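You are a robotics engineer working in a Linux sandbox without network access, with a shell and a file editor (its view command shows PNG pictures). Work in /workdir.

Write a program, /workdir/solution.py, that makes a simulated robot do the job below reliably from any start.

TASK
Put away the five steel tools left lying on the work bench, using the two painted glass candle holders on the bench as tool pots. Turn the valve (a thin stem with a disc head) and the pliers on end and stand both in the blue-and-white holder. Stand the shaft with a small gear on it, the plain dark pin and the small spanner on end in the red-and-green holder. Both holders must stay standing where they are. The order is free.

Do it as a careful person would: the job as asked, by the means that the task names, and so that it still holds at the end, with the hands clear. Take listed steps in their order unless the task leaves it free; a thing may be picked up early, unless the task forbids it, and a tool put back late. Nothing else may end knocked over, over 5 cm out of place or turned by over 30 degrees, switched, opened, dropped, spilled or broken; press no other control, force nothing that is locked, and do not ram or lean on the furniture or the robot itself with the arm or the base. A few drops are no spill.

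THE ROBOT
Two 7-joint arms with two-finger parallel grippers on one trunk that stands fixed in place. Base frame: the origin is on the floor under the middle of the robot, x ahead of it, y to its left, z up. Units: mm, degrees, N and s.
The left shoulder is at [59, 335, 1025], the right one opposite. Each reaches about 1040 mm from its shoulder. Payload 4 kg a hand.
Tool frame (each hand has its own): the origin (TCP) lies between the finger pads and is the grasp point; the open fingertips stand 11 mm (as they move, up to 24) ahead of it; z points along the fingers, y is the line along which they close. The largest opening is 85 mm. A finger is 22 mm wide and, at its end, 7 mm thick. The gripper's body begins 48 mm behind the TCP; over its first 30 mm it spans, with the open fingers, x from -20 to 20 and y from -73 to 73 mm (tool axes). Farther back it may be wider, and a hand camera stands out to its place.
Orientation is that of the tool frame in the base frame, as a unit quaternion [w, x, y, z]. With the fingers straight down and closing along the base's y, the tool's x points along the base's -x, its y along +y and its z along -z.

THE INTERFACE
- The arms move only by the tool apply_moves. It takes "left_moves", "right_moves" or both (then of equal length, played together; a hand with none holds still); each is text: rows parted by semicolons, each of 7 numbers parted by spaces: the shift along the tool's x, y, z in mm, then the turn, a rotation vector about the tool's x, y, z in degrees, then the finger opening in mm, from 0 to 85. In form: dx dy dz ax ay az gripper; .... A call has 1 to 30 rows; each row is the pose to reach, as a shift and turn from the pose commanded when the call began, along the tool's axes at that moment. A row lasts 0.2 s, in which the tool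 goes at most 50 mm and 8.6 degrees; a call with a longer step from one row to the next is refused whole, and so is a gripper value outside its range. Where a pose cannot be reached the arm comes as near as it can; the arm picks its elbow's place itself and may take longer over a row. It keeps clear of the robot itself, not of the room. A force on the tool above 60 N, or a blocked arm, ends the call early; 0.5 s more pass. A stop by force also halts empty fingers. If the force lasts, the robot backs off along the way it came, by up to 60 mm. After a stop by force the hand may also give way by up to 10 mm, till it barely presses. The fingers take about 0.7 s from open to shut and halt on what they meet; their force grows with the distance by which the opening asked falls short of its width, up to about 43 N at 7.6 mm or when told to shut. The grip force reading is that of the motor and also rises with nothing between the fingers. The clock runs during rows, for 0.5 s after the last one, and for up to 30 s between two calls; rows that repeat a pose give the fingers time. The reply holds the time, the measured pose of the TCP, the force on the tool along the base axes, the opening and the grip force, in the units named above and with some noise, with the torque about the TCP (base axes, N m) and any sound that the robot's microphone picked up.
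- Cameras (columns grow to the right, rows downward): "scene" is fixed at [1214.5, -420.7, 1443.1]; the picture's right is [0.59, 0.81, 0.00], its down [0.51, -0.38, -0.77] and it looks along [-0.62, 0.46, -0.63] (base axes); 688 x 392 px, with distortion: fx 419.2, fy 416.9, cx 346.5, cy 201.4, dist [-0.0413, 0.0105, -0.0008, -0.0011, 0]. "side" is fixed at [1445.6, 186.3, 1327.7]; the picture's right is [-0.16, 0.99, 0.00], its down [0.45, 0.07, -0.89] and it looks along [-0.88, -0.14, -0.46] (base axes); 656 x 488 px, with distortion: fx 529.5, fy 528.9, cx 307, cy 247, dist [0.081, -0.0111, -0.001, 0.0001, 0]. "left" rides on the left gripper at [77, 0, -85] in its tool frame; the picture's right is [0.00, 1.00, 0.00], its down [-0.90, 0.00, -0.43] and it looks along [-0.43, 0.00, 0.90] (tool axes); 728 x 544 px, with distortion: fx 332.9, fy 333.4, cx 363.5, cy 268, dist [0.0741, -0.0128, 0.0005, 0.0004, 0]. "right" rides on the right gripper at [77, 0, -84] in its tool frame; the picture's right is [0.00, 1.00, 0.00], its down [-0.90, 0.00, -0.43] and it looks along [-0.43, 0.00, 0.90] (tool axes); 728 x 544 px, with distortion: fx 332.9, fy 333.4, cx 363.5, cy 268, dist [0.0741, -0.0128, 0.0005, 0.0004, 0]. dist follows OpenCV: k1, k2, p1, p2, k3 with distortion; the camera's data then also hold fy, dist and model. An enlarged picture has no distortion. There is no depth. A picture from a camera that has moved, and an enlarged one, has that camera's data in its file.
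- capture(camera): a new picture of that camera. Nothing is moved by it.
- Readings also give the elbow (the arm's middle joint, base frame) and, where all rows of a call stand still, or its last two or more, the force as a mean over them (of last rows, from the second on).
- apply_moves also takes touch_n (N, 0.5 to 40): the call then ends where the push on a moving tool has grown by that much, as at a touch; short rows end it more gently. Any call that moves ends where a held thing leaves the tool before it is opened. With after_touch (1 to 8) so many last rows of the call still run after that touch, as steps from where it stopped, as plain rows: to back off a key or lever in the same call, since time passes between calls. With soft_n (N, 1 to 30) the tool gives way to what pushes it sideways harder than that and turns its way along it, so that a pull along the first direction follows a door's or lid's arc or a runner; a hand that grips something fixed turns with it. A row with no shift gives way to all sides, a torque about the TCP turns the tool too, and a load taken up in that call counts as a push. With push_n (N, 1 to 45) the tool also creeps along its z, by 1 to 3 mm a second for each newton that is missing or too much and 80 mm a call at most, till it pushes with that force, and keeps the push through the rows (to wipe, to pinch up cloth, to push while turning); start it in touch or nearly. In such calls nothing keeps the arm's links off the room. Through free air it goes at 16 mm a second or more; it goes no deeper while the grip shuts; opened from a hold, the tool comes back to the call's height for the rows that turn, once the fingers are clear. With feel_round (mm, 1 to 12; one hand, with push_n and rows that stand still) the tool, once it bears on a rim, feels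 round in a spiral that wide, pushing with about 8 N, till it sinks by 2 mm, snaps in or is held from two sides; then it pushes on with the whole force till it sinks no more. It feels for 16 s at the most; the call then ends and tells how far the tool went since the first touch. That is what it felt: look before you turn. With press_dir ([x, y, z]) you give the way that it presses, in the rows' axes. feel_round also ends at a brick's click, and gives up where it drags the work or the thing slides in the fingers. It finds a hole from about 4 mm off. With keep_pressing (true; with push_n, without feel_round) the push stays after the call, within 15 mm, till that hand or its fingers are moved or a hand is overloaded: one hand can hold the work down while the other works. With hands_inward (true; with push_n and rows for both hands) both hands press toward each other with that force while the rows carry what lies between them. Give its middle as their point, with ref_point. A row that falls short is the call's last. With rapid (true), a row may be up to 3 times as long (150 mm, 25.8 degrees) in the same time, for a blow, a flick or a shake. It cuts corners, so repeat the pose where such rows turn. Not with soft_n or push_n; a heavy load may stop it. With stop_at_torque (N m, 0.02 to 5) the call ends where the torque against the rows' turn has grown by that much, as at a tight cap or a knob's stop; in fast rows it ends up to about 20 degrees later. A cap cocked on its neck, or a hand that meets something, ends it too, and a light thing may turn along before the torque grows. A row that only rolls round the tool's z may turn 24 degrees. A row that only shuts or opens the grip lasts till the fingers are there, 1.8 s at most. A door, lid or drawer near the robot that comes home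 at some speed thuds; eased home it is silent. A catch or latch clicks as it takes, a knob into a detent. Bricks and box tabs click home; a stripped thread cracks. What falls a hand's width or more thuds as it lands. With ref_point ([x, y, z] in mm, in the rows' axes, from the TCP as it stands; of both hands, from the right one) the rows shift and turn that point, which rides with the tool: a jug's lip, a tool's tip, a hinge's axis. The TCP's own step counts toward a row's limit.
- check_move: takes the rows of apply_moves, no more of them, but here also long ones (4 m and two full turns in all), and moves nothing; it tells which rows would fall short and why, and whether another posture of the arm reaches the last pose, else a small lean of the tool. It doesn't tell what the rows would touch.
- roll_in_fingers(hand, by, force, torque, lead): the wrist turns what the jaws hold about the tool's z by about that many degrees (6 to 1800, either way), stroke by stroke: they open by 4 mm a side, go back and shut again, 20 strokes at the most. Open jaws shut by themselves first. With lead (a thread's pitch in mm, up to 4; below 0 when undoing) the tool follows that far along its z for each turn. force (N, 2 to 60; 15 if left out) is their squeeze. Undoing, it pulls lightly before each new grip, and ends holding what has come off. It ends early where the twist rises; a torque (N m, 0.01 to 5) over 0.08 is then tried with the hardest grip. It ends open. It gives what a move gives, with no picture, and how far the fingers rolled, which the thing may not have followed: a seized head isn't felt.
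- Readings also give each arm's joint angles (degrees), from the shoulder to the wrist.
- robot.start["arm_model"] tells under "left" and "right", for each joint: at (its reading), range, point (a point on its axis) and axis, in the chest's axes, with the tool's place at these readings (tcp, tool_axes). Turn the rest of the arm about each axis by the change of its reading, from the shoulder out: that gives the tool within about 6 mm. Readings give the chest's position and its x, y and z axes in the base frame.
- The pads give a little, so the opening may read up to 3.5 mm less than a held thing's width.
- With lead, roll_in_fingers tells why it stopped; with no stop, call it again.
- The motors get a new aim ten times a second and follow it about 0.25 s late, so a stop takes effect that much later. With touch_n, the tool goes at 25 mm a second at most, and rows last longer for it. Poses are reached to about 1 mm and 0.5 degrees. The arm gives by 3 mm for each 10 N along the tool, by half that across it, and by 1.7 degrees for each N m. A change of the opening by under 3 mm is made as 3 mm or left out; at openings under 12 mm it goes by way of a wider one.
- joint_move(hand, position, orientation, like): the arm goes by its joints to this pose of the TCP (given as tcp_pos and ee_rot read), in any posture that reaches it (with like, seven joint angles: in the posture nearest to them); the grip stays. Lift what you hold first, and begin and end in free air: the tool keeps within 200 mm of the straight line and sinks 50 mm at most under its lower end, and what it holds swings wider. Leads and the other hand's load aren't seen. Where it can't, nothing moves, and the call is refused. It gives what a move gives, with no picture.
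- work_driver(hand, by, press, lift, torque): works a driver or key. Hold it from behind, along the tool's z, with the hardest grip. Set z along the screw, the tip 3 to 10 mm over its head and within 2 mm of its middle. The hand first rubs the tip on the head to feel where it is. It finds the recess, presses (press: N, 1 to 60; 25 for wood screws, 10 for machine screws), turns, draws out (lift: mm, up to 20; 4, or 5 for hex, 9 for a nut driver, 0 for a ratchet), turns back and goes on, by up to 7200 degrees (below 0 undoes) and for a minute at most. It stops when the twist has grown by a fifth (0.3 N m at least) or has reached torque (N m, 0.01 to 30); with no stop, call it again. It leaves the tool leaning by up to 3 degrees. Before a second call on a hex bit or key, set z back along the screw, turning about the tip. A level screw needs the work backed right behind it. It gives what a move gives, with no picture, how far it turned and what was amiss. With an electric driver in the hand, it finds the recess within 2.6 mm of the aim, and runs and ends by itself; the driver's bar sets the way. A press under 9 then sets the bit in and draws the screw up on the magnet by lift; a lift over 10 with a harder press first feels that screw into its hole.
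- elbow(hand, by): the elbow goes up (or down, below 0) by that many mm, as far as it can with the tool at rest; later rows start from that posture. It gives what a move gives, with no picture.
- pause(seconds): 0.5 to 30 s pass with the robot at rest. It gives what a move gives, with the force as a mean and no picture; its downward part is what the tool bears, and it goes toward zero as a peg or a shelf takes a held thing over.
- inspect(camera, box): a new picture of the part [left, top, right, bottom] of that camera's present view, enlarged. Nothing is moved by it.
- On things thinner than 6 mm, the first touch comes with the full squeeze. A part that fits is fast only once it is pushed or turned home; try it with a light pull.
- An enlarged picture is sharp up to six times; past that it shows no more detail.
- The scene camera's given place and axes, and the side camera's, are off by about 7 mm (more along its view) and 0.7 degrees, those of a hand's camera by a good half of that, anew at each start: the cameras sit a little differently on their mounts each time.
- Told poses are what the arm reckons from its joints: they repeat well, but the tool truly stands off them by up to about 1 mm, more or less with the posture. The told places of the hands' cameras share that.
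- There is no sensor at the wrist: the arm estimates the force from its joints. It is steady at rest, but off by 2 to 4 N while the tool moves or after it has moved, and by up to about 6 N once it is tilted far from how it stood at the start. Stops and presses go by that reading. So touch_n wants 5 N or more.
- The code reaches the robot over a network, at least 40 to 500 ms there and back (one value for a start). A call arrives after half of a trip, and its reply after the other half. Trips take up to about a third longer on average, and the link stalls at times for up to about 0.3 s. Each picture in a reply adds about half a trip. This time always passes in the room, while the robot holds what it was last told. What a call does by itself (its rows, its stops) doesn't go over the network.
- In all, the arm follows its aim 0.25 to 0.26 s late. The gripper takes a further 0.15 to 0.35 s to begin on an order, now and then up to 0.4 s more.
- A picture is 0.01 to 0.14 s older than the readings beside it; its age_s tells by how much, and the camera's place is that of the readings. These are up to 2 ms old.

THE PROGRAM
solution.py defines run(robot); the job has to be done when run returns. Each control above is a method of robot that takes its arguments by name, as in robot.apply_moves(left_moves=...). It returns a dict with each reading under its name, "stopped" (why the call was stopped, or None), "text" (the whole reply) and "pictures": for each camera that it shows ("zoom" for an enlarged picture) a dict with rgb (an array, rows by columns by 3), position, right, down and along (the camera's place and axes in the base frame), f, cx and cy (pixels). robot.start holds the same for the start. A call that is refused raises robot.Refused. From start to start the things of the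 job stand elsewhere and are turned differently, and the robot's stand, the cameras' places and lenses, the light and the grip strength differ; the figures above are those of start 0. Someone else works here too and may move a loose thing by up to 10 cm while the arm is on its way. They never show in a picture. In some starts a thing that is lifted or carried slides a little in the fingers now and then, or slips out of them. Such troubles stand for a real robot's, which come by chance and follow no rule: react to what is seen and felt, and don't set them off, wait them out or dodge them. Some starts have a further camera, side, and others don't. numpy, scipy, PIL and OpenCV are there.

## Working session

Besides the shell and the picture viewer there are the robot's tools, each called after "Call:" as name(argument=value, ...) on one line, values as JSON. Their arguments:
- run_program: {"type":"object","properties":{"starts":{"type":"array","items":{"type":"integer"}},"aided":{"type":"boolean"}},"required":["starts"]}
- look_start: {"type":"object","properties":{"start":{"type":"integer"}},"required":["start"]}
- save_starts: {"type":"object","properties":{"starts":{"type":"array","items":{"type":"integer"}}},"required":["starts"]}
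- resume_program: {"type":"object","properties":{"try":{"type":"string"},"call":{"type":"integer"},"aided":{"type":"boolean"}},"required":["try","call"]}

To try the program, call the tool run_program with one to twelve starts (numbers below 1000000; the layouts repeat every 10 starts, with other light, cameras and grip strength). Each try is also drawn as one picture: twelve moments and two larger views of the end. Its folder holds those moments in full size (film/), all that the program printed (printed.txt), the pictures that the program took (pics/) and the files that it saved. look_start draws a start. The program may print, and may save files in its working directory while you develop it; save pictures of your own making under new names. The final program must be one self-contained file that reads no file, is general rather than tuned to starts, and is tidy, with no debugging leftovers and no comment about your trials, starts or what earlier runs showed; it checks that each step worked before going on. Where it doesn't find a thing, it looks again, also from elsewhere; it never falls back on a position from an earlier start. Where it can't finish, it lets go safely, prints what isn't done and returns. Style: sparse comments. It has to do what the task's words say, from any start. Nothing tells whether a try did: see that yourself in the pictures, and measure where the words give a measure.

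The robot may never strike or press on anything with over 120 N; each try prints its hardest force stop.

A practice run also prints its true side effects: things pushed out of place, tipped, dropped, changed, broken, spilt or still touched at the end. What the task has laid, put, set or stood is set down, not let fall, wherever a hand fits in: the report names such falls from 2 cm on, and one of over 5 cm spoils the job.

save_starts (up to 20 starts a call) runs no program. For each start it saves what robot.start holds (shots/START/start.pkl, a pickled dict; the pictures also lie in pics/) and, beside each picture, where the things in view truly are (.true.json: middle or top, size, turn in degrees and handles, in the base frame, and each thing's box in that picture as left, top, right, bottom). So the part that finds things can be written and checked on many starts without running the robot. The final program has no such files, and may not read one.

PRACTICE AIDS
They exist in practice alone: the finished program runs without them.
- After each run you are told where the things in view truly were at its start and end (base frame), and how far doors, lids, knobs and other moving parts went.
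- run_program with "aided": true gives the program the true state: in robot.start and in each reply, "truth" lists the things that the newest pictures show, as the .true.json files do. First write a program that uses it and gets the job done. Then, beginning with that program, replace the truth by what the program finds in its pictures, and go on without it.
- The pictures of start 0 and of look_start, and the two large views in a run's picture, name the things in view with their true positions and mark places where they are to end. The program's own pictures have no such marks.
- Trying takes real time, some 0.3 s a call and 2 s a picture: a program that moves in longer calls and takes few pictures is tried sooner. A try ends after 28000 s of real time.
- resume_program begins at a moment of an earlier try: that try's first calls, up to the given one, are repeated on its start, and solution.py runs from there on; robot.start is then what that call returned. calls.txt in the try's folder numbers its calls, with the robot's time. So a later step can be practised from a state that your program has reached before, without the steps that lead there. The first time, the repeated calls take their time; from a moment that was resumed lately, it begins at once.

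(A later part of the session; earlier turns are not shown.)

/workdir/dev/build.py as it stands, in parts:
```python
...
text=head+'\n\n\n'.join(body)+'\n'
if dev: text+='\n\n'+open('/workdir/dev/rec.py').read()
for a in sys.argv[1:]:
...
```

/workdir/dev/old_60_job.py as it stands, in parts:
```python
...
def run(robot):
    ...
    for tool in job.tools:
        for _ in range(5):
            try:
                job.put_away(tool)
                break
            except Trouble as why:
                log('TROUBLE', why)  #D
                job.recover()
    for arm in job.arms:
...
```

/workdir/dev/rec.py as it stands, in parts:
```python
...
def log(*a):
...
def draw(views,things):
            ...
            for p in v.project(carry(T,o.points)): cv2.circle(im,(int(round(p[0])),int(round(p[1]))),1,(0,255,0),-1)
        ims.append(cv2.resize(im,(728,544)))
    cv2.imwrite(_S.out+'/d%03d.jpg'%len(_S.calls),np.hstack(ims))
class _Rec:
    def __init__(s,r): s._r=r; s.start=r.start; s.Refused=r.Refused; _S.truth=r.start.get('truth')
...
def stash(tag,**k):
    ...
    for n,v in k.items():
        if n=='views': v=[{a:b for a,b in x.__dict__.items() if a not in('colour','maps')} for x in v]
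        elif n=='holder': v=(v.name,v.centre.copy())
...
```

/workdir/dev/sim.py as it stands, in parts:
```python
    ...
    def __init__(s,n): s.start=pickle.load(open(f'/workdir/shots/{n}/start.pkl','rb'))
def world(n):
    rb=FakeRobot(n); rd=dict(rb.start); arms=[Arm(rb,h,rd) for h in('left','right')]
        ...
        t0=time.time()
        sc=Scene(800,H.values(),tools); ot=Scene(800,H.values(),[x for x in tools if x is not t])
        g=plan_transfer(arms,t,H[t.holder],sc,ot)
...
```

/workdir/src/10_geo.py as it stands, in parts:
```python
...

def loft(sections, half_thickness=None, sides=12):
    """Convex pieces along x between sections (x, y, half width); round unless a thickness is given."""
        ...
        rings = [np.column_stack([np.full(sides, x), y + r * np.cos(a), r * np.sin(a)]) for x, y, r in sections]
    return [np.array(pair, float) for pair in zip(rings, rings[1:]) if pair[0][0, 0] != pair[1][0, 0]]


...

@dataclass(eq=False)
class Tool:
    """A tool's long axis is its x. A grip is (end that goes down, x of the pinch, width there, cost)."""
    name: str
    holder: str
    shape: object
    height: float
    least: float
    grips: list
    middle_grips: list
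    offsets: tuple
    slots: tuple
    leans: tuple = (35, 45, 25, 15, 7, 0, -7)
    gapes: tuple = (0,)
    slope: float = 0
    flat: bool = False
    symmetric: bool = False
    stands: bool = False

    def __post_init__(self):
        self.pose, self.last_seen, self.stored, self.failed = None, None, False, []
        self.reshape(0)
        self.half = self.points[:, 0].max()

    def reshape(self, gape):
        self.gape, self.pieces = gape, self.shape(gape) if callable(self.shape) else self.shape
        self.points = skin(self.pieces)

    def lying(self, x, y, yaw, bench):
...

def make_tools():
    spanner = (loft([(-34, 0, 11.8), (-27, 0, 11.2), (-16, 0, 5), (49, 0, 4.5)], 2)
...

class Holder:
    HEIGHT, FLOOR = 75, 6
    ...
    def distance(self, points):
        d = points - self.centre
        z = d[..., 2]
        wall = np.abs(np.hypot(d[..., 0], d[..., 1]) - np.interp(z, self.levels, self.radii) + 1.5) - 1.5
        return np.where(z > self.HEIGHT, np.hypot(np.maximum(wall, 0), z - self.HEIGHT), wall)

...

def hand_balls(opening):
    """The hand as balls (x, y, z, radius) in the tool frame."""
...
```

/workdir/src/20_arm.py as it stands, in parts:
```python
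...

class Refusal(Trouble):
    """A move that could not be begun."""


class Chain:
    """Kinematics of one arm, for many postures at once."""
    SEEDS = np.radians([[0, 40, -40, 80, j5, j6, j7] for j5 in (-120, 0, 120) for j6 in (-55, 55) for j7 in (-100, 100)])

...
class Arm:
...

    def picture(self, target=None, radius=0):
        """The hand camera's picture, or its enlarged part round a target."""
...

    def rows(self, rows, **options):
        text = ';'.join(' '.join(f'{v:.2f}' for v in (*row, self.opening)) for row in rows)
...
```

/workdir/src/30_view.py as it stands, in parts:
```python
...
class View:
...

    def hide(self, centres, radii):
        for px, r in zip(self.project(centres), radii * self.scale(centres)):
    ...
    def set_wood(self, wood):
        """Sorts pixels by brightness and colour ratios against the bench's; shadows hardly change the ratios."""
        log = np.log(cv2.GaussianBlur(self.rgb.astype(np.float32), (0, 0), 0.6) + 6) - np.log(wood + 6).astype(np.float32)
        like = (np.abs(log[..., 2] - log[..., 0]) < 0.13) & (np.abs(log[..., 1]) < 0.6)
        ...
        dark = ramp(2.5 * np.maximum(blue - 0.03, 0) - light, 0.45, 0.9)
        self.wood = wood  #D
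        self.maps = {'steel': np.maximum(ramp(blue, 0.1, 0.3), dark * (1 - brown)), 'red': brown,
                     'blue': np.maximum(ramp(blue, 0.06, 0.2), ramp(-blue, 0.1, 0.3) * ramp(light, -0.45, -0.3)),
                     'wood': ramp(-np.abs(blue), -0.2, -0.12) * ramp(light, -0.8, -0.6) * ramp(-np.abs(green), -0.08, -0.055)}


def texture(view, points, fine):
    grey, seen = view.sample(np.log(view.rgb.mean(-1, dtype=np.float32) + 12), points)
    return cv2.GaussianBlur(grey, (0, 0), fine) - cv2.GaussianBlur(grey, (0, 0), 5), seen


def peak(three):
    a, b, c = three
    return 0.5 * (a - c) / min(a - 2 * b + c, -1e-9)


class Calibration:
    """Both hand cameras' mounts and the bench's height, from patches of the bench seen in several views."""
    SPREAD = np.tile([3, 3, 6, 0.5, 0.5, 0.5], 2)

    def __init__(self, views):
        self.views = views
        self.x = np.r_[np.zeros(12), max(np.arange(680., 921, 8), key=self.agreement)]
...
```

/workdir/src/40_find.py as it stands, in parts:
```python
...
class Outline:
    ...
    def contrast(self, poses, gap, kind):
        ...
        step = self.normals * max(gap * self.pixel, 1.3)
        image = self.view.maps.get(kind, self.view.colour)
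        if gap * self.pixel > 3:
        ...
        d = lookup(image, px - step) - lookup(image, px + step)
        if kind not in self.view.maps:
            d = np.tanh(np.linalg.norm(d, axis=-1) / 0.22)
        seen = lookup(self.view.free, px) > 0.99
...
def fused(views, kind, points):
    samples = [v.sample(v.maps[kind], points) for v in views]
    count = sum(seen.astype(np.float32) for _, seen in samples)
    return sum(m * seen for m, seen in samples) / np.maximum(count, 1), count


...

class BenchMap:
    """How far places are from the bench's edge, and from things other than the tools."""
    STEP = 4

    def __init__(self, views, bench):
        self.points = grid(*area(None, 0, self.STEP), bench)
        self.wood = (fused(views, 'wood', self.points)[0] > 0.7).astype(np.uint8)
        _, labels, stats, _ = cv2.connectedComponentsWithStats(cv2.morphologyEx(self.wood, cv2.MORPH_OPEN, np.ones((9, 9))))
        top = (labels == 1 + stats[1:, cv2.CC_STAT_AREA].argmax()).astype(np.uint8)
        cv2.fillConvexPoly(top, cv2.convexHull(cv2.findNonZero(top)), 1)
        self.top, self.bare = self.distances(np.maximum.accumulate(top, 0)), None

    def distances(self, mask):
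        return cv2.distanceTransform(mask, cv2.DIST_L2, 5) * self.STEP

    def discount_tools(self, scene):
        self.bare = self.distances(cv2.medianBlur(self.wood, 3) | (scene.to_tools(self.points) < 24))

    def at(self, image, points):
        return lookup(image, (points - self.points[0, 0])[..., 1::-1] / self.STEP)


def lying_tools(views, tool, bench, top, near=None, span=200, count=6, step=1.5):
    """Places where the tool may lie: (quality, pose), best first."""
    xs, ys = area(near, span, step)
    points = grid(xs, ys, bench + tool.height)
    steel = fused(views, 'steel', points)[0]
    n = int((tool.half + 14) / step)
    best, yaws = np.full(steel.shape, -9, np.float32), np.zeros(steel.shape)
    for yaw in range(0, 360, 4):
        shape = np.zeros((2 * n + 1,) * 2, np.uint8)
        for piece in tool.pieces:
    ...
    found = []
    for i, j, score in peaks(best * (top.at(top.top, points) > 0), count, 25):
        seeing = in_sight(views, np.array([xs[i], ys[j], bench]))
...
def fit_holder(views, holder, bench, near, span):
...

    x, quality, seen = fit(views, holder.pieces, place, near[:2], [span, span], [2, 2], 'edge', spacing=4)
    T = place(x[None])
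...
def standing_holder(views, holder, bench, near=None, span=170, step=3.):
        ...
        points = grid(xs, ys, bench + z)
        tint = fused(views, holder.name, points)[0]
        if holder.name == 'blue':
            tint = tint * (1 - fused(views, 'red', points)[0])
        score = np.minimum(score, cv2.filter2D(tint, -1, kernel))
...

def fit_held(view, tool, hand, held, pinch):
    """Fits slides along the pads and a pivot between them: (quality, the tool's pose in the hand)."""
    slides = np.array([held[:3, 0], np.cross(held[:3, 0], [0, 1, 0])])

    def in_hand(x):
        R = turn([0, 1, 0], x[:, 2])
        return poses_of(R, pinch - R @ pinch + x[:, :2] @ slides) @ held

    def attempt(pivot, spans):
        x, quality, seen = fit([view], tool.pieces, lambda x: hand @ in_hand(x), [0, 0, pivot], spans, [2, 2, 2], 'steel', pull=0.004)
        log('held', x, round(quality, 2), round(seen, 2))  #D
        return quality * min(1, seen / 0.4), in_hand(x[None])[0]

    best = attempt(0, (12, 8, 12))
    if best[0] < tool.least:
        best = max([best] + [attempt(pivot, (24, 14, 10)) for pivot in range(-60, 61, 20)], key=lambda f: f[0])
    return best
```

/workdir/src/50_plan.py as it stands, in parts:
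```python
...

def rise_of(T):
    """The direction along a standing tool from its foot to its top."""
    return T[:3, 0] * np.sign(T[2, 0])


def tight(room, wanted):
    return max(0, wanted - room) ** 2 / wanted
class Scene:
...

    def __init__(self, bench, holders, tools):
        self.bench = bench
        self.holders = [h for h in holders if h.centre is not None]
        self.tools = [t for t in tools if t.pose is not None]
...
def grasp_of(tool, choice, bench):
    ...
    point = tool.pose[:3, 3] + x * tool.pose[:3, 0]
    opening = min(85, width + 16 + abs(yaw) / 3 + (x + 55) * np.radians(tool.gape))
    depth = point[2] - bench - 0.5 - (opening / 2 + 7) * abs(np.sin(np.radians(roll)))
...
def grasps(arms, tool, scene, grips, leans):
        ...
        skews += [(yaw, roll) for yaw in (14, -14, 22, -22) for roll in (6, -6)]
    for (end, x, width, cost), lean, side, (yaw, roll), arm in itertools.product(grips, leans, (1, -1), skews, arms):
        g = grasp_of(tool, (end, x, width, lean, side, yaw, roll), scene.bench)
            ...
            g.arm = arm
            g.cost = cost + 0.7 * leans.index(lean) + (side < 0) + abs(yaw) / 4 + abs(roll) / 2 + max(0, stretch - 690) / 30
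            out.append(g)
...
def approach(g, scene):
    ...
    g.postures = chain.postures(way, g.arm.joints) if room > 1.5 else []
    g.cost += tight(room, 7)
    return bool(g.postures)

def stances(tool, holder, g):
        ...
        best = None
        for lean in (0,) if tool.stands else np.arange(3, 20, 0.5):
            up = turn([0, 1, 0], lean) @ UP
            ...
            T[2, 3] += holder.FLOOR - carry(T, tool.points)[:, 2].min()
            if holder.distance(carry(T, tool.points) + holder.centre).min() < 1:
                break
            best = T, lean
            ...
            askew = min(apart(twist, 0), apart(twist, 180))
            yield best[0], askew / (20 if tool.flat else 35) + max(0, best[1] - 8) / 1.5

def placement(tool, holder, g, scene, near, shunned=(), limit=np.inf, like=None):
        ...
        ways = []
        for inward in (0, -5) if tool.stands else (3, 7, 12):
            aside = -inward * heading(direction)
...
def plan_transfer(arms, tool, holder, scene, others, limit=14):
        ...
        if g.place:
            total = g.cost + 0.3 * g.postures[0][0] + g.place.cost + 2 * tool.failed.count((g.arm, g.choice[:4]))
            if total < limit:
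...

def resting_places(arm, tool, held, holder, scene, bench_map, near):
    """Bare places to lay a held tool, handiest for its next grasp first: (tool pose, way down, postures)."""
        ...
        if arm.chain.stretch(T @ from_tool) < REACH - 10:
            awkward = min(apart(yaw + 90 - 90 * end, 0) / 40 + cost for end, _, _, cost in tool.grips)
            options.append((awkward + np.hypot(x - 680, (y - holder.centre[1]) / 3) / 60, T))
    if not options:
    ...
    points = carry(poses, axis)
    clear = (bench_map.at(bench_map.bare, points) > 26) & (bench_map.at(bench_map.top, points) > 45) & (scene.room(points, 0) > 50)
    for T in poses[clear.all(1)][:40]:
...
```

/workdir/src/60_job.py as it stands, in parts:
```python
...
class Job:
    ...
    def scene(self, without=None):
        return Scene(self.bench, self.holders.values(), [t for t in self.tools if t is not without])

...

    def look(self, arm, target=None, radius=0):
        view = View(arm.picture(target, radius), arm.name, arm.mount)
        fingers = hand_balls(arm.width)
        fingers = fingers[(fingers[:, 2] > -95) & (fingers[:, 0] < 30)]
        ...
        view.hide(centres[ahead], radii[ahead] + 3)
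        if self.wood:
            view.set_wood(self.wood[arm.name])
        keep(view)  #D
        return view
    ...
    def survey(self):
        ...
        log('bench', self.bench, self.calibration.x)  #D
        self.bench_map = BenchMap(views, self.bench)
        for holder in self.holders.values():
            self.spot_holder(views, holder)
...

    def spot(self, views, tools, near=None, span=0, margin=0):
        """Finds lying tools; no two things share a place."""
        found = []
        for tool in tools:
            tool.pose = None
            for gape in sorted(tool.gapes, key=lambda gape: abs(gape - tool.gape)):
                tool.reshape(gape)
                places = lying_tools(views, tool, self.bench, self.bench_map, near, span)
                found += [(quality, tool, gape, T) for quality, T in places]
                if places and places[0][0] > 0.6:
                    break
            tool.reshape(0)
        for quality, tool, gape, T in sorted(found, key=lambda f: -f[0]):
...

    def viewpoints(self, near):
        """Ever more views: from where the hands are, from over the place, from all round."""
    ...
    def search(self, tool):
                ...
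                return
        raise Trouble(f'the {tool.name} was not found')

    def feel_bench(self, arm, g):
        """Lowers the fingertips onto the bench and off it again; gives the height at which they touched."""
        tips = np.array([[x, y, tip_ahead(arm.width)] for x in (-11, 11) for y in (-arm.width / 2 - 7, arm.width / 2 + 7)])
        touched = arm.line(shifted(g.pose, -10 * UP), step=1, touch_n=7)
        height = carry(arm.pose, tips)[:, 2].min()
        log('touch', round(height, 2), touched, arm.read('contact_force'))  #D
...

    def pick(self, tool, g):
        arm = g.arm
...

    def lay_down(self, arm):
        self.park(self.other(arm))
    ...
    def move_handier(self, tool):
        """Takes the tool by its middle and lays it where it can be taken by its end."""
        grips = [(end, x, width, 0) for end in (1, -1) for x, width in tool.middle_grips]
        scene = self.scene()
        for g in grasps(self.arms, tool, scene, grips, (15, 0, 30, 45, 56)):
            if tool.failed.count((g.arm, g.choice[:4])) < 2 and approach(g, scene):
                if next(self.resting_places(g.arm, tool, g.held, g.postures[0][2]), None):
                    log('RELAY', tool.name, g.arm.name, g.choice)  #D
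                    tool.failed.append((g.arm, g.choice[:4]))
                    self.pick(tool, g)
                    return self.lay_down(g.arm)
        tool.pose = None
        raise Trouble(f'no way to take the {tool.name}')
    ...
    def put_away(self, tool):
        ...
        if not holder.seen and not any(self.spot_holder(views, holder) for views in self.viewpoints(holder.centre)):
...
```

View /tmp/m.png

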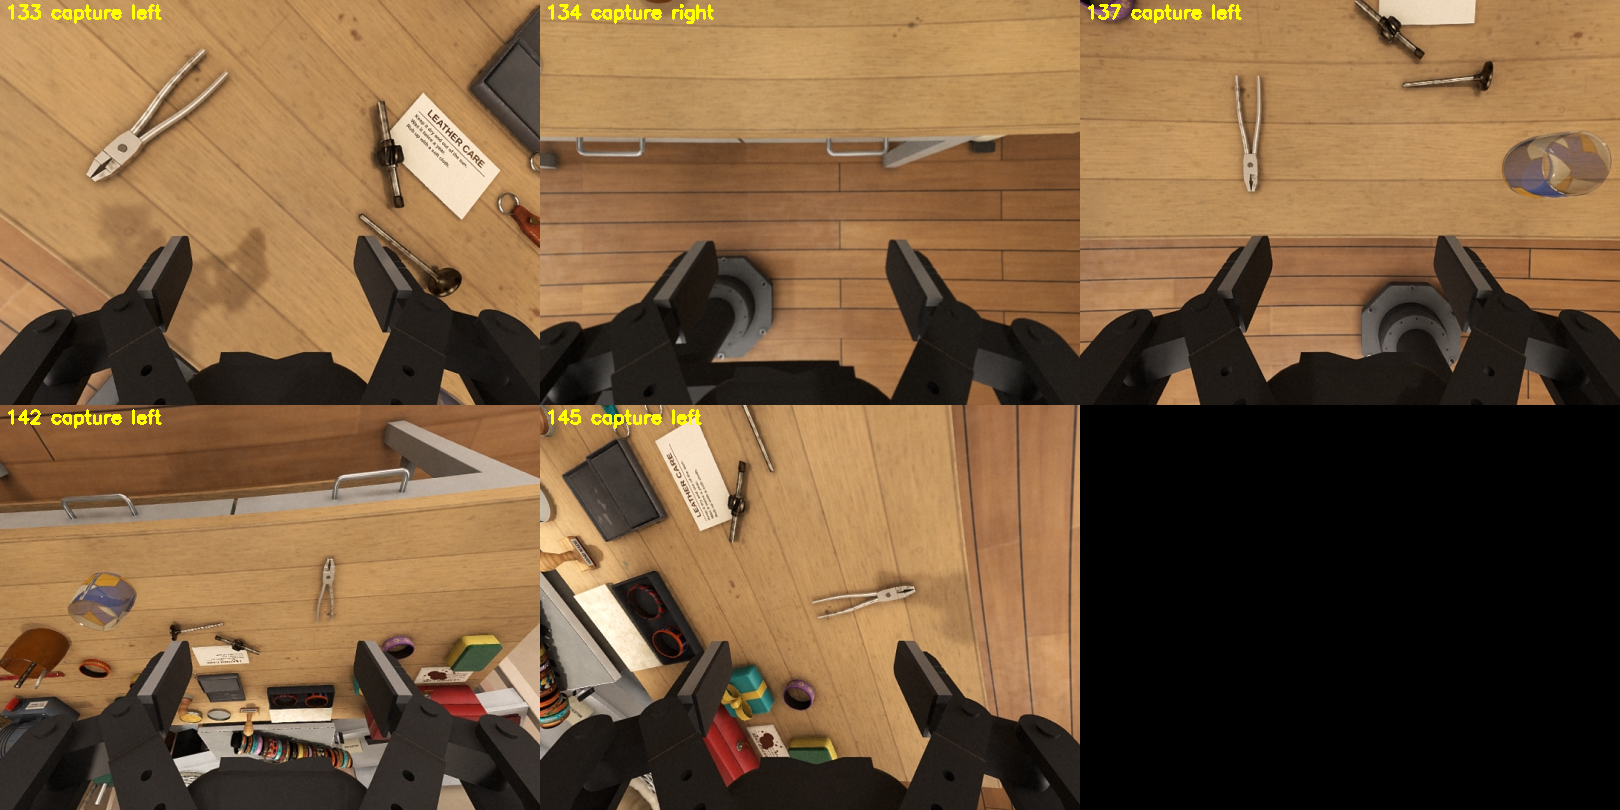

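```bash
cd /workdir && python3 - <<'EOF'
def sub(p,*pairs):
    s=open(p).read()
    for a,b in pairs:
        assert s.count(a)==1,(p,a,s.count(a))
        s=s.replace(a,b)
    open(p,'w').write(s)
open('dev/ed.py','w').write('''def sub(p,*pairs):
    s=open(p).read()
    for a,b in pairs:
        assert s.count(a)==1,(p,a,s.count(a))
        s=s.replace(a,b)
    open(p,'w').write(s)
def cut(p,start,end,new):
    s=open(p).read(); i=s.index(start); j=s.index(end,i) if end else len(s)
    open(p,'w').write(s[:i]+new+s[j:])
''')
exec(open('dev/ed.py').read())
p='src/10_geo.py'
cut(p,'@dataclass','def make_tools','''@dataclass(eq=False)
class Tool:
    """A tool's long axis is its x. A grip is (end that goes down, x of the pinch, width there)."""
    name: str
    holder: str
    pieces: list
    height: float
    least: float
    grips: list
    middle_grips: list
    offsets: tuple
    slots: tuple
    leans: tuple = (35, 45, 25, 15, 7, 0, -7)
    slope: float = 0
    flat: bool = False
    symmetric: bool = False
    stands: bool = False

    def __post_init__(self):
        self.pose, self.last_seen, self.stored, self.tried = None, None, False, []
        self.points = skin(self.pieces)
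        self.half = self.points[:, 0].max()

    def lying(self, x, y, yaw, bench):
        return pose(turn(UP, yaw) @ turn([0, 1, 0], self.slope), [x, y, bench + self.height])


''')
cut(p,'    return [\n        Tool(','class Holder','''    pliers = (loft([(-54, 0, 9.7), (-35, 0, 9.7), (-26, 0, 7.5)], 4)
              + mirrored(loft([(-78, 2.2, 2.3), (-64, 4.5, 4.5), (-54, 4.8, 4.9)], 4))
              + mirrored(loft([(-26, 5, 3.2), (-10, 7, 3.2), (10, 10.8, 3.2), (30, 13.6, 3), (50, 14.6, 3), (78, 14.3, 2.8)])))
    return [
        Tool('spanner', 'red', spanner, height=2, least=0.53, grips=[(1, -33, 23.6), (-1, 37, 9.3)], middle_grips=[(-4, 10)],
             offsets=(20, 17, 14), slots=(-35, 45), flat=True),
        Tool('pin', 'red', pin, height=4.6, least=0.58, grips=[(1, -37, 9), (-1, 37, 9)], middle_grips=[(0, 9)],
             offsets=(18, 15, 12), slots=(-35, 45), symmetric=True),
        Tool('gear shaft', 'red', shaft, height=11.5, least=0.37, grips=[(1, -40, 9), (-1, 40, 9)], middle_grips=[(-30, 9), (30, 9)],
             offsets=(12, 9), slots=(185,), symmetric=True),
        Tool('valve', 'blue', valve, height=10.2, least=0.45, grips=[(-1, 32, 6)], middle_grips=[(-22, 6)],
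             offsets=(-7,), slots=(-10,), slope=8, stands=True),
        Tool('pliers', 'blue', pliers, height=4, least=0.4, grips=[(1, -43, 19.4)], middle_grips=[(-43, 19.4)],
             offsets=(18, 15), slots=(-10,), leans=(25, 35, 15, 45, 7, 0, -7), flat=True)]


''')
sub(p,('''        z = d[..., 2]
        wall = np.abs(np.hypot(d[..., 0], d[..., 1]) - np.interp(z, self.levels, self.radii) + 1.5) - 1.5
''','''        r, z = np.hypot(d[..., 0], d[..., 1]), d[..., 2]
        wall = np.maximum(self.mouth - r, r - np.interp(z, self.levels, self.radii))
'''))

p='src/20_arm.py'
cut(p,'    def picture(self','    def rows(','''    def box(self, target, radius):
        """The part of the hand camera's picture that lies round a target."""
        c = carry(np.linalg.inv(self.pose @ self.camera), target[None])[0]
        size, scale = np.array(self.first['rgb'].shape[1::-1]), self.first['f'] / max(c[2], 50)
        half = size * np.clip(radius * scale / size[1], 0.1, 0.5)
        middle = np.clip(c[:2] * scale + [self.first['cx'], self.first['cy']], half, size - half)
        return [int(v) for v in (*(middle - half), *(middle + half))]

    def picture(self, box=None):
        if box is None:
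            return self.robot.capture(camera=self.name)['pictures'][self.name]
        return self.robot.inspect(camera=self.name, box=box)['pictures']['zoom']

''')
sub(p,('''class Refusal(Trouble):
    """A move that could not be begun."""
''','''class Refusal(Trouble):
    """A move that could not be begun."""


class Missing(Trouble):
    """A thing that was looked for from all round."""
'''))

p='src/30_view.py'
sub(p,('''    def hide(self, centres, radii):''','''    def plane_points(self, z):
        """For each pixel, the place that it shows on a level plane."""
        h, w = self.free.shape
        normal = (grid(np.arange(h), np.arange(w), 0)[..., 1::-1].reshape(-1, 1, 2) - self.middle) / self.focal
        rays = cv2.undistortPoints(normal, np.eye(3), self.dist)[:, 0]
        return self.on_plane(np.c_[rays, np.ones(h * w)], z).reshape(h, w, 2)

    def hide(self, centres, radii):'''))
cut(p,'        log = np.log(cv2.Gauss','def texture','''        self.wood = wood  #D
        shade = np.log(cv2.GaussianBlur(self.rgb.astype(np.float32), (0, 0), 0.6) + 6) - np.log(wood + 6).astype(np.float32)
        like = (np.abs(shade[..., 2] - shade[..., 0]) < 0.13) & (np.abs(shade[..., 1]) < 0.6)
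        if like.mean() > 0.05:
            shade -= np.median(shade[like], 0)
        light, blue, green = shade[..., :2].mean(-1), shade[..., 2] - shade[..., 0], shade[..., 1] - shade[..., 0]
        brown = ramp(0.12 * light - green, 0.06, 0.16) * ramp(-light, 0.15, 0.4)
        dark = ramp(2.5 * np.maximum(blue - 0.03, 0) - light, 0.45, 0.9)
        self.maps = {'colour': np.dstack([np.maximum(light, -1.2) * 0.7, blue * ramp(light, -2.2, -1.2)]),
                     'steel': np.maximum(ramp(blue, 0.1, 0.3), dark * (1 - brown)),
                     'red': brown,
                     'blue': np.maximum(ramp(blue, 0.06, 0.2), ramp(-blue, 0.1, 0.3) * ramp(light, -0.45, -0.3)),
                     'wood': ramp(-np.abs(blue), -0.2, -0.12) * ramp(light, -0.8, -0.6) * ramp(-np.abs(green), -0.08, -0.055)}

    def compare(self, earlier):
        """Adds the change since an earlier picture from the same place."""
        now, then = (np.log(cv2.GaussianBlur(v.rgb.astype(np.float32), (0, 0), 0.8) + 20) for v in (self, earlier))
        self.maps['change'] = now - then
        self.free *= earlier.free


''')

p='src/40_find.py'
sub(p,("image = self.view.maps.get(kind, self.view.colour)","image = self.view.maps[kind]"),
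("        if kind not in self.view.maps:\n","        if image.ndim == 3:\n"),
("[2, 2], 'edge', spacing=4)","[2, 2], 'colour', spacing=4)"),
("""    count = sum(seen.astype(np.float32) for _, seen in samples)
    return sum(m * seen for m, seen in samples) / np.maximum(count, 1), count
""","""    count = sum(seen.astype(np.float32) for _, seen in samples)
    return (sum(m.T * seen.T for m, seen in samples) / np.maximum(count.T, 1)).T.copy()
"""),
("steel = fused(views, 'steel', points)[0]","steel = fused(views, 'steel', points)"),
("tint = fused(views, holder.name, points)[0]","tint = fused(views, holder.name, points)"),
("(1 - fused(views, 'red', points)[0])","(1 - fused(views, 'red', points))"),
("def lying_tools(views, tool, bench, top, near=None, span=200, count=6, step=1.5):","def lying_tools(views, tool, bench, bench_map, near=None, span=200, count=8, step=1.5):"),
("peaks(best * (top.at(top.top, points) > 0), count, 25)","peaks(best * (bench_map.at(bench_map.top, points) > 0), count, 25)"))
cut(p,'class BenchMap','def lying_tools','''class BenchMap:
    """The bench as first seen: how far places are from its edge and from things other than the tools, and their colours."""
    STEP = 2

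    def __init__(self, views, bench):
        self.points = grid(*area(None, 0, self.STEP), bench)
        self.wood = cv2.medianBlur((fused(views, 'wood', self.points) > 0.7).astype(np.uint8), 5)
        _, labels, stats, _ = cv2.connectedComponentsWithStats(cv2.morphologyEx(self.wood, cv2.MORPH_OPEN, np.ones((17, 17))))
        top = (labels == 1 + stats[1:, cv2.CC_STAT_AREA].argmax()).astype(np.uint8)
        cv2.fillConvexPoly(top, cv2.convexHull(cv2.findNonZero(top)), 1)
        self.top, self.bare = self.distances(np.maximum.accumulate(top, 0)), None
        colour = fused(views, 'colour', self.points)
        self.low, self.high = cv2.erode(colour, np.ones((3, 3))) - [0.15, 0], cv2.dilate(colour, np.ones((3, 3)))

    def distances(self, mask):
        return cv2.distanceTransform(mask, cv2.DIST_L2, 5) * self.STEP

    def discount_tools(self, scene):
        self.bare = self.distances(self.wood | (scene.to_tools(self.points) < 24))

    def at(self, image, points):
        return lookup(image, (points[..., :2] - self.points[0, 0, :2])[..., ::-1] / self.STEP)

    def discount_clutter(self, view, bench):
        """What still looks as it did at first is no tool."""
        points, colour = view.plane_points(bench), view.maps['colour']
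        beyond = np.maximum(self.at(self.low, points) - colour, colour - self.at(self.high, points)).max(-1)
        view.maps['steel'] *= np.maximum(ramp(beyond, 0.1, 0.25), ramp(self.at(self.bare, points), 2, 5))


''')
cut(p,'def fit_held',None,'''def fit_held(view, tool, hand, held, pinch):
    """Fits slides along the pads and a pivot between them: (quality, the tool's pose in the hand)."""
    slides = np.array([held[:3, 0], np.cross(held[:3, 0], [0, 1, 0])])

    def in_hand(x):
        R = turn([0, 1, 0], x[:, 2])
        return poses_of(R, pinch - R @ pinch + x[:, :2] @ slides) @ held

    def attempt(pivot, spans):
        x, quality, seen = fit([view], tool.pieces, lambda x: hand @ in_hand(x), [0, 0, pivot], spans, [2, 2, 2], 'change', pull=0.004)
        log('held', x, round(quality, 2), round(seen, 2))  #D
        return quality * min(1, seen / 0.4), in_hand(x[None])[0]

    best = attempt(0, (12, 8, 12))
    if best[0] < 0.6:
        best = max([best] + [attempt(pivot, (24, 14, 10)) for pivot in range(-60, 61, 20)], key=lambda f: f[0])
    return best


def fit_standing(view, tool, holder):
    """Fits a released tool, which may have swung round on the rim or slid to a flatter lean: (quality, pose)."""
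    rings = view.project(holder.pieces[0] + holder.centre).astype(np.int32)
    wall = np.zeros(view.free.shape, np.uint8)
    cv2.fillConvexPoly(wall, cv2.convexHull(rings.reshape(-1, 2)), 1)
    cv2.fillConvexPoly(wall, cv2.convexHull(rings[-1]), 0)
    view.free *= 1 - wall
    up = rise_of(tool.pose)
    foot = tool.pose[:3, 3] - tool.half * up - holder.centre
    outward, depth = unit(foot * [1, 1, 0]), holder.HEIGHT - holder.FLOOR
    lean = np.degrees(np.arctan2(up @ outward, up[2]))

    def place(x):
        slide = depth * (np.tan(np.radians(lean + x[:, 1])) - np.tan(np.radians(lean))) - x[:, 2]
        R, swing = turn(np.cross(UP, outward), x[:, 1]), turn(UP, x[:, 0])
        middle = foot - slide[:, None] * outward + R @ up * tool.half
        return poses_of(swing @ R @ tool.pose[:3, :3], holder.centre + (swing @ middle[..., None])[..., 0])

    fits = [fit([view], tool.pieces, place, [0, more, 2], [30, 6, 4], [5, 2, 2], 'change', pull=0.004) for more in (2, 16, 30)]
    x, quality, seen = max(fits, key=lambda f: f[1] * min(1, f[2] / 0.2))
    log('standing', [(f[0], round(f[1], 2), round(f[2], 2)) for f in fits])  #D
    return quality * min(1, seen / 0.2), place(x[None])[0]
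''')

p='src/50_plan.py'
sub(p,("""    def __init__(self, bench, holders, tools):
        self.bench = bench
""","""    def __init__(self, bench, bench_map, holders, tools):
        self.bench, self.map = bench, bench_map
"""),
("opening = min(85, width + 16 + abs(yaw) / 3 + (x + 55) * np.radians(tool.gape))","opening = width + 16 + abs(yaw) / 3"),
("for (end, x, width, cost), lean, side","for (end, x, width), lean, side"),
("g.cost = cost + 0.7 * leans","g.cost = 0.7 * leans"),
("""    g.cost += tight(room, 7)
""","""    g.cost += tight(room, 7) + tight(scene.map.at(scene.map.bare, carry(g.pose, fingertips(g.opening))).min(), 4)
"""),
(".min() < 1:\n                break",".min() < 3:\n                break"),
("for lean in (0,) if tool.stands else np.arange(3, 20, 0.5)","for lean in (0,) if tool.stands else np.arange(4, 20, 0.5)"),
("max(0, best[1] - 8) / 1.5","max(0, best[1] - 6.5) / 1.5"),
("tool.failed.count","tool.tried.count"),
("def resting_places(arm, tool, held, holder, scene, bench_map, near):","def resting_places(arm, tool, held, holder, scene, near):"),
("min(apart(yaw + 90 - 90 * end, 0) / 40 + cost for end, _, _, cost in tool.grips)","min(apart(yaw + 90 - 90 * end, 0) / 40 for end, _, _ in tool.grips)"),
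("(bench_map.at(bench_map.bare, points) > 26) & (bench_map.at(bench_map.top, points) > 45)","(scene.map.at(scene.map.bare, points) > 26) & (scene.map.at(scene.map.top, points) > 45)"),
("np.hypot(x - 680, (y - holder.centre[1]) / 3) / 60","np.hypot(x - 720, (y - holder.centre[1]) / 3) / 60"),
("for inward in (0, -5) if tool.stands else (3, 7, 12)","for inward in (0, -5) if tool.stands else (2, 6, 11)"))
cut(p,'def rise_of','def tight','')
sub('src/10_geo.py',('def loft(','''def rise_of(T):
    """The direction along a standing tool from its foot to its top."""
    return T[:3, 0] * np.sign(T[2, 0])


def loft('''),('def hand_balls(','''def fingertips(opening):
    return np.array([[x, y, tip_ahead(opening)] for x in (-11, 11) for y in (-opening / 2 - 7, opening / 2 + 7)])


def hand_balls('''))

p='src/60_job.py'
sub(p,("return Scene(self.bench, self.holders","return Scene(self.bench, self.bench_map, self.holders"),
("""    def look(self, arm, target=None, radius=0):
        view = View(arm.picture(target, radius), arm.name, arm.mount)
""","""    def look(self, arm, box=None):
        view = View(arm.picture(box), arm.name, arm.mount)
        view.box = box
"""),
("""        if self.wood:
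            view.set_wood(self.wood[arm.name])
""","""        if self.bench_map:
            view.set_wood(self.wood[arm.name])
            self.bench_map.discount_clutter(view, self.bench)
"""),
("""        tips = np.array([[x, y, tip_ahead(arm.width)] for x in (-11, 11) for y in (-arm.width / 2 - 7, arm.width / 2 + 7)])
""",""),("carry(arm.pose, tips)","carry(arm.pose, fingertips(arm.width))"),
("raise Trouble(f'the {tool.name} was not found')","raise Missing(f'the {tool.name} was not found')"),
("raise Trouble(f'the {holder.name} holder was not found')","raise Missing(f'the {holder.name} holder was not found')"),
)
cut(p,'    def spot(self','    def viewpoints','''    def spot(self, views, tools, near=None, span=0, margin=0):
        """Finds lying tools; no two things share a place."""
        found = [(quality, tool, T) for tool in tools for quality, T in lying_tools(views, tool, self.bench, self.bench_map, near, span)]
        for tool in tools:
            tool.pose = None
        for quality, tool, T in sorted(found, key=lambda f: -f[0]):
            if tool.pose is None and quality > tool.least + margin and np.mean(self.scene().room(carry(T, tool.points), 0) < 4) < 0.2:
                tool.pose, tool.last_seen = T, T[:3, 3]
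                log('spot', tool.name, quality, T[:3, 3], round(bearing(T[:, 0]), 1), off(tool, T))  #D
        return all(tool.pose is not None for tool in tools)

''')
cut(p,'    def pick(self','    def lay_down','''    def hover(self, g):
        arm, other = g.arm, self.other(g.arm)
        if arm_gap(*arm.chain.balls(np.array(g.postures[0][1:]), 85), other, other.joints[None]).min() < 45:
            self.park(other)
        try:
            self.travel(arm, g.look, g.postures)
        except Refusal:
            self.park(other)
            self.travel(arm, g.look, g.postures)

    def pick(self, tool, g):
        arm = g.arm
        self.aim(tool, g, 120)
        arm.fingers(g.opening)
        arm.go(shifted(g.pose, 12 * UP), touch_n=12)
        height = self.feel_bench(arm, g)
        self.aim(tool, g, 90)
        arm.go(shifted(g.pose, (height - self.bench) * UP))
        arm.fingers(0)
        log('grip', arm.width, g.width, arm.read('finger_force'), arm.read('contact_force'), arm.pose[:3, 3] - g.pose[:3, 3])  #D
        tool.pose = None
        if abs(arm.width - g.width) > 4:
            raise Trouble(f'the fingers missed the {tool.name}')
        arm.tool, arm.held = tool, g.held
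        arm.go(arm.chain.drawn_in(shifted(g.pose, 45 * UP)), step=10)

    def post(self, g, holder):
        """Brings the free hand to where it sees the holder, and across the other's pads above it."""
        observer, p, target = self.other(g.arm), g.place, holder.centre + 110 * UP
        busy = np.vstack([g.arm.joints, np.linspace(g.postures[0][2], p.postures[0][1], 6), p.postures[0][2]])
        options, scene = [], self.scene()
        for cost, T in lookouts(observer, target, unit(p.pose[:3, 1] * [1, 1, 0]))[:80]:
            for strain, q, _ in observer.chain.postures([T], observer.joints)[:1]:
                centres, radii = observer.chain.balls(q[None], 85)
                if arm_gap(centres, radii, g.arm, busy)[0] > 45 and scene.room(centres, radii).min() > 50:
                    options.append((cost + 0.25 * strain, T, q))
            if len(options) > 7:
                break
        for cost, T, q in sorted(options, key=lambda o: o[0]):
            log('post', round(cost, 1), (target - carry(T, CAMERA[None])[0]).round(), p.pose[:3, 1])  #D
            try:
                return self.travel(observer, T, [(0, q, q)])
            except Refusal:
                continue
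        log('NO POST')  #D
        self.park(observer)

    def watch(self, arm, holder, backdrop):
        """Looks with both cameras and updates the holder's place; gives the free hand's view."""
        own, view = self.look(arm), self.look(self.other(arm), backdrop.box)
        if not (self.spot_holder([own, view], holder) or self.spot_holder([own, self.look(self.other(arm))], holder)):
            raise Trouble(f'the {holder.name} holder is not where it was')
        view.compare(backdrop)
        return view

    def measure(self, g, view):
        """Updates the way the tool sits in the fingers."""
        arm, tool = g.arm, g.arm.tool
        quality, held = fit_held(view, tool, arm.pose, g.held, g.pinch)
        log('in hand', quality, off(tool, arm.pose @ g.held), off(tool, arm.pose @ held))  #D
        draw([view], [(tool.pieces, arm.pose @ held)])  #D
        stash('held', views=[view], tool=tool.name, hand=arm.pose, held=g.held, pinch=g.pinch)  #D
        if quality > 0.35:
            arm.held = g.held = held

    def lower(self, tool, g, holder, backdrop):
        """Lowers the held tool onto the holder's floor; gives the placement reached."""
        arm, p, shunned = g.arm, g.place, []
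        self.travel(arm, p.stage, p.postures)
        for _ in range(9):
            self.measure(g, self.watch(arm, holder, backdrop))
            p = placement(tool, holder, g, self.scene(), arm.joints, shunned, like=p.pose)
            if p is None:
                break
            up, centre = rise_of(p.tool_pose), holder.centre
            off_line = shift_between(tool, arm.pose @ g.held, p.way[0] @ g.held)
            log('place', round(p.cost, 1), 'lean', np.degrees(np.arccos(up[2])).round(), 'dir', bearing(up).round(), p.foot - holder.centre, off_line)  #D
            if np.abs(p.postures[0][1] - arm.joints).max() > 0.5 or np.linalg.norm(arm.pose[:2, 3] - p.stage[:2, 3]) > 50:
                self.travel(arm, p.stage, p.postures)
            arm.go(p.way[0], touch_n=12)
            if off_line > 8:
                continue
            (arm.line(p.way[1], step=5, touch_n=8) or arm.line(p.way[2], step=2, touch_n=8)
             or arm.line(shifted(p.pose, -3 * up), step=1, touch_n=5))
            height = arm.pose[2, 3] - p.pose[2, 3]
            log('floor', round(height, 1), arm.read('contact_force'), arm.width)  #D
            self.watch(arm, holder, backdrop)
            if height < 12 and np.linalg.norm(holder.centre - centre) < 6:
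                log('down', off(tool, p.tool_pose))  #D
                return p
            shunned.append(p.foot)
            arm.go(p.way[0], step=8)
            arm.go(p.stage)
        raise Trouble(f'the {tool.name} did not go into its holder')

    def stand(self, tool, g, holder):
        arm, observer, top = g.arm, self.other(g.arm), g.place.stage[2, 3] - self.bench
        backdrop = self.look(observer, observer.box(holder.centre + (top / 2 + 10) * UP, top / 2 + 55))
        p = self.lower(tool, g, holder, backdrop)
        arm.tool, tool.pose, tool.last_seen, tool.stored = None, p.tool_pose, holder.centre, True
        arm.fingers(p.release)
        arm.go(p.away, step=8)
        arm.go(arm.chain.drawn_in(shifted(p.away, 50 * UP)))
        arm.fingers(85)
        view = self.watch(arm, holder, backdrop)
        stash('stood', views=[view], holder=holder, tools=[tool], bench=self.bench)  #D
        quality, T = fit_standing(view, tool, holder)
        draw([view], [(tool.pieces, T)])  #D
        log('stood', quality, off(tool, T), [(t.name, off(t, t.pose)) for t in self.contents(holder)])  #D
        if quality < 0.35:
            tool.pose, tool.stored = None, False
            raise Trouble(f'the {tool.name} is not seen in its holder')
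        if shift_between(tool, T, tool.pose) > 15:
            tool.pose = T

    def resting_places(self, arm, tool, held, near):
        return resting_places(arm, tool, held, self.holders[tool.holder], self.scene(tool), near)

''')
sub(p,("grips = [(end, x, width, 0) for","grips = [(end, x, width) for"),
("if tool.failed.count(","if tool.tried.count("),
("""                    tool.failed.append((g.arm, g.choice[:4]))
                    self.pick""","""                    tool.tried.append((g.arm, g.choice[:4]))
                    self.hover(g)
                    self.pick"""),
("""        tool.failed.append((g.arm, g.choice[:4]))
        self.pick(tool, g)
        self.stand(tool, g)
""","""        tool.tried.append((g.arm, g.choice[:4]))
        self.hover(g)
        self.post(g, holder)
        self.pick(tool, g)
        self.stand(tool, g, holder)
"""),
("""        for _ in range(4):
            if not tool.stored:
                troubles[tool] = attempt(job.put_away, tool)
""","""        for _ in range(5):
            if tool.stored:
                break
            troubles[tool] = attempt(job.put_away, tool)
            if isinstance(troubles[tool], Missing):
                break
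"""),
("""        self.bench_map = BenchMap(views, self.bench)
""","""        self.bench_map = BenchMap(views, self.bench)
"""))
sub('dev/rec.py',("if a not in('colour','maps')} for x in v]","if a!='maps'}|{'change':x.maps['change'].astype(np.float16)} for x in v]"),
("        ims.append(cv2.resize(im,(728,544)))\n","        ims.append(cv2.resize(im,(728,544)))\n        if 'change' in v.maps: ims.append(cv2.resize(np.clip(128+v.maps['change'][...,::-1]*200,0,255).astype(np.uint8),(728,544)))\n"))
sub('dev/sim.py',("sc=Scene(800,H.values(),tools); ot=Scene(800,H.values(),","sc=Scene(800,BM,H.values(),tools); ot=Scene(800,BM,H.values(),"),
("def world(n):","class BM:\n    bare=top=None\n    @staticmethod\n    def at(i,p): return np.full(p.shape[:-1],99.)\ndef world(n):"))
EOF
python3 dev/build.py; python3 dev/sim.py 0 3 7 5
```

```text
1470 lines
layout 0
   spanne r (1, -33, 23.6, 35, 1, 0, 0) c 0.0 0.9 lean 7 dir 45 az 45 pitch 41 room 4.2 dq 94.0 0.2s
   pin r (1, -37, 9, 35, 1, 0, 0) c 0.0 0.9 lean 7 dir -35 az -35 pitch 41 room 4.6 dq 157.0 0.2s
   gear s l (1, -40, 9, 35, 1, 0, 0) c 0.0 1.1 lean 6 dir -175 az -9 pitch 29 room 12.0 dq 176.0 0.3s
   valve l (-1, 32, 6, 35, 1, 14, 0) c 4.3 0.8 lean nan dir 0 az -5 pitch 27 room 8.0 dq 121.0 0.2s
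   pliers l (1, -43, 19.4, 25, 1, 0, 0) c 0.0 0.7 lean 4 dir -5 az -5 pitch 29 room 12.0 dq 90.0 0.2s
layout 3
   spanne r (1, -33, 23.6, 35, 1, 0, 0) c 0.0 1.0 lean 7 dir 45 az 45 pitch 41 room 4.2 dq 113.0 0.4s
   pin r (1, -37, 9, 35, 1, 0, 0) c 0.0 0.9 lean 7 dir -35 az -35 pitch 41 room 4.6 dq 160.0 0.2s
   gear s l (1, -40, 9, 35, 1, 0, 0) c 0.0 0.7 lean 6 dir -175 az 5 pitch 29 room 12.0 dq 181.0 0.2s
   valve l (-1, 32, 6, 35, 1, 0, 0) c 0.7 0.8 lean nan dir 0 az -5 pitch 27 room 8.0 dq 119.0 0.2s
   pliers l (1, -43, 19.4, 25, 1, 0, 0) c 0.0 0.7 lean 5 dir -15 az -15 pitch 29 room 12.0 dq 81.0 0.2s
layout 7
   spanne r (1, -33, 23.6, 35, 1, 0, 0) c 0.0 1.2 lean 7 dir -35 az -35 pitch 41 room 4.2 dq 158.0 0.3s
   pin r (1, -37, 9, 35, 1, 0, 0) c 0.0 0.7 lean 7 dir 45 az 45 pitch 41 room 4.6 dq 117.0 0.2s
   gear s r (1, -40, 9, 35, 1, 0, 0) c 0.0 0.7 lean 6 dir -175 az 5 pitch 29 room 12.0 dq 92.0 0.5s
   valve l (-1, 32, 6, 35, 1, 0, 0) c 0.0 0.6 lean nan dir 0 az -5 pitch 27 room 8.0 dq 110.0 0.1s
   pliers l (1, -43, 19.4, 25, 1, 0, 0) c 0.0 0.8 lean 5 dir -15 az -15 pitch 29 room 12.0 dq 139.0 0.2s
layout 5
   spanne r (1, -33, 23.6, 35, 1, 0, 0) c 0.0 1.2 lean 7 dir 45 az 45 pitch 41 room 4.2 dq 145.0 0.2s
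   pin r (1, -37, 9, 35, 1, 0, 0) c 0.0 0.9 lean 7 dir -35 az -35 pitch 41 room 4.6 dq 140.0 0.2s
   gear s l (1, -40, 9, 35, 1, 0, 0) c 0.0 0.7 lean 6 dir -175 az 5 pitch 29 room 12.0 dq 182.0 0.2s
   valve l (-1, 32, 6, 35, 1, 0, 0) c 0.6 0.7 lean nan dir 0 az -5 pitch 27 room 8.0 dq 110.0 0.1s
   pliers l (1, -43, 19.4, 25, 1, 0, 0) c 0.0 0.7 lean 5 dir -15 az -15 pitch 29 room 12.0 dq 108.0 0.1s/workdir/dev/sim.py:31: RuntimeWarning: invalid value encountered in arccos
  print('  ',t.name[:6],g.arm.name[0],g.choice,'c %.1f %.1f'%(g.cost,p.cost),'lean %.0f dir %.0f'%(np.degrees(np.arccos(up[2])),bearing(up)),'az %.0f pitch %.0f'%(bearing(p.pose[:3,2]),-np.degrees(np.arcsin(p.pose[2,2]))),'room %.1f'%ot.hand_room(between([p.pose,p.away],5),p.release),'dq',np.degrees(np.abs(p.postures[0][1]-g.postures[0][2]).max()).round(),'%.1fs'%(time.time()-t0))
```

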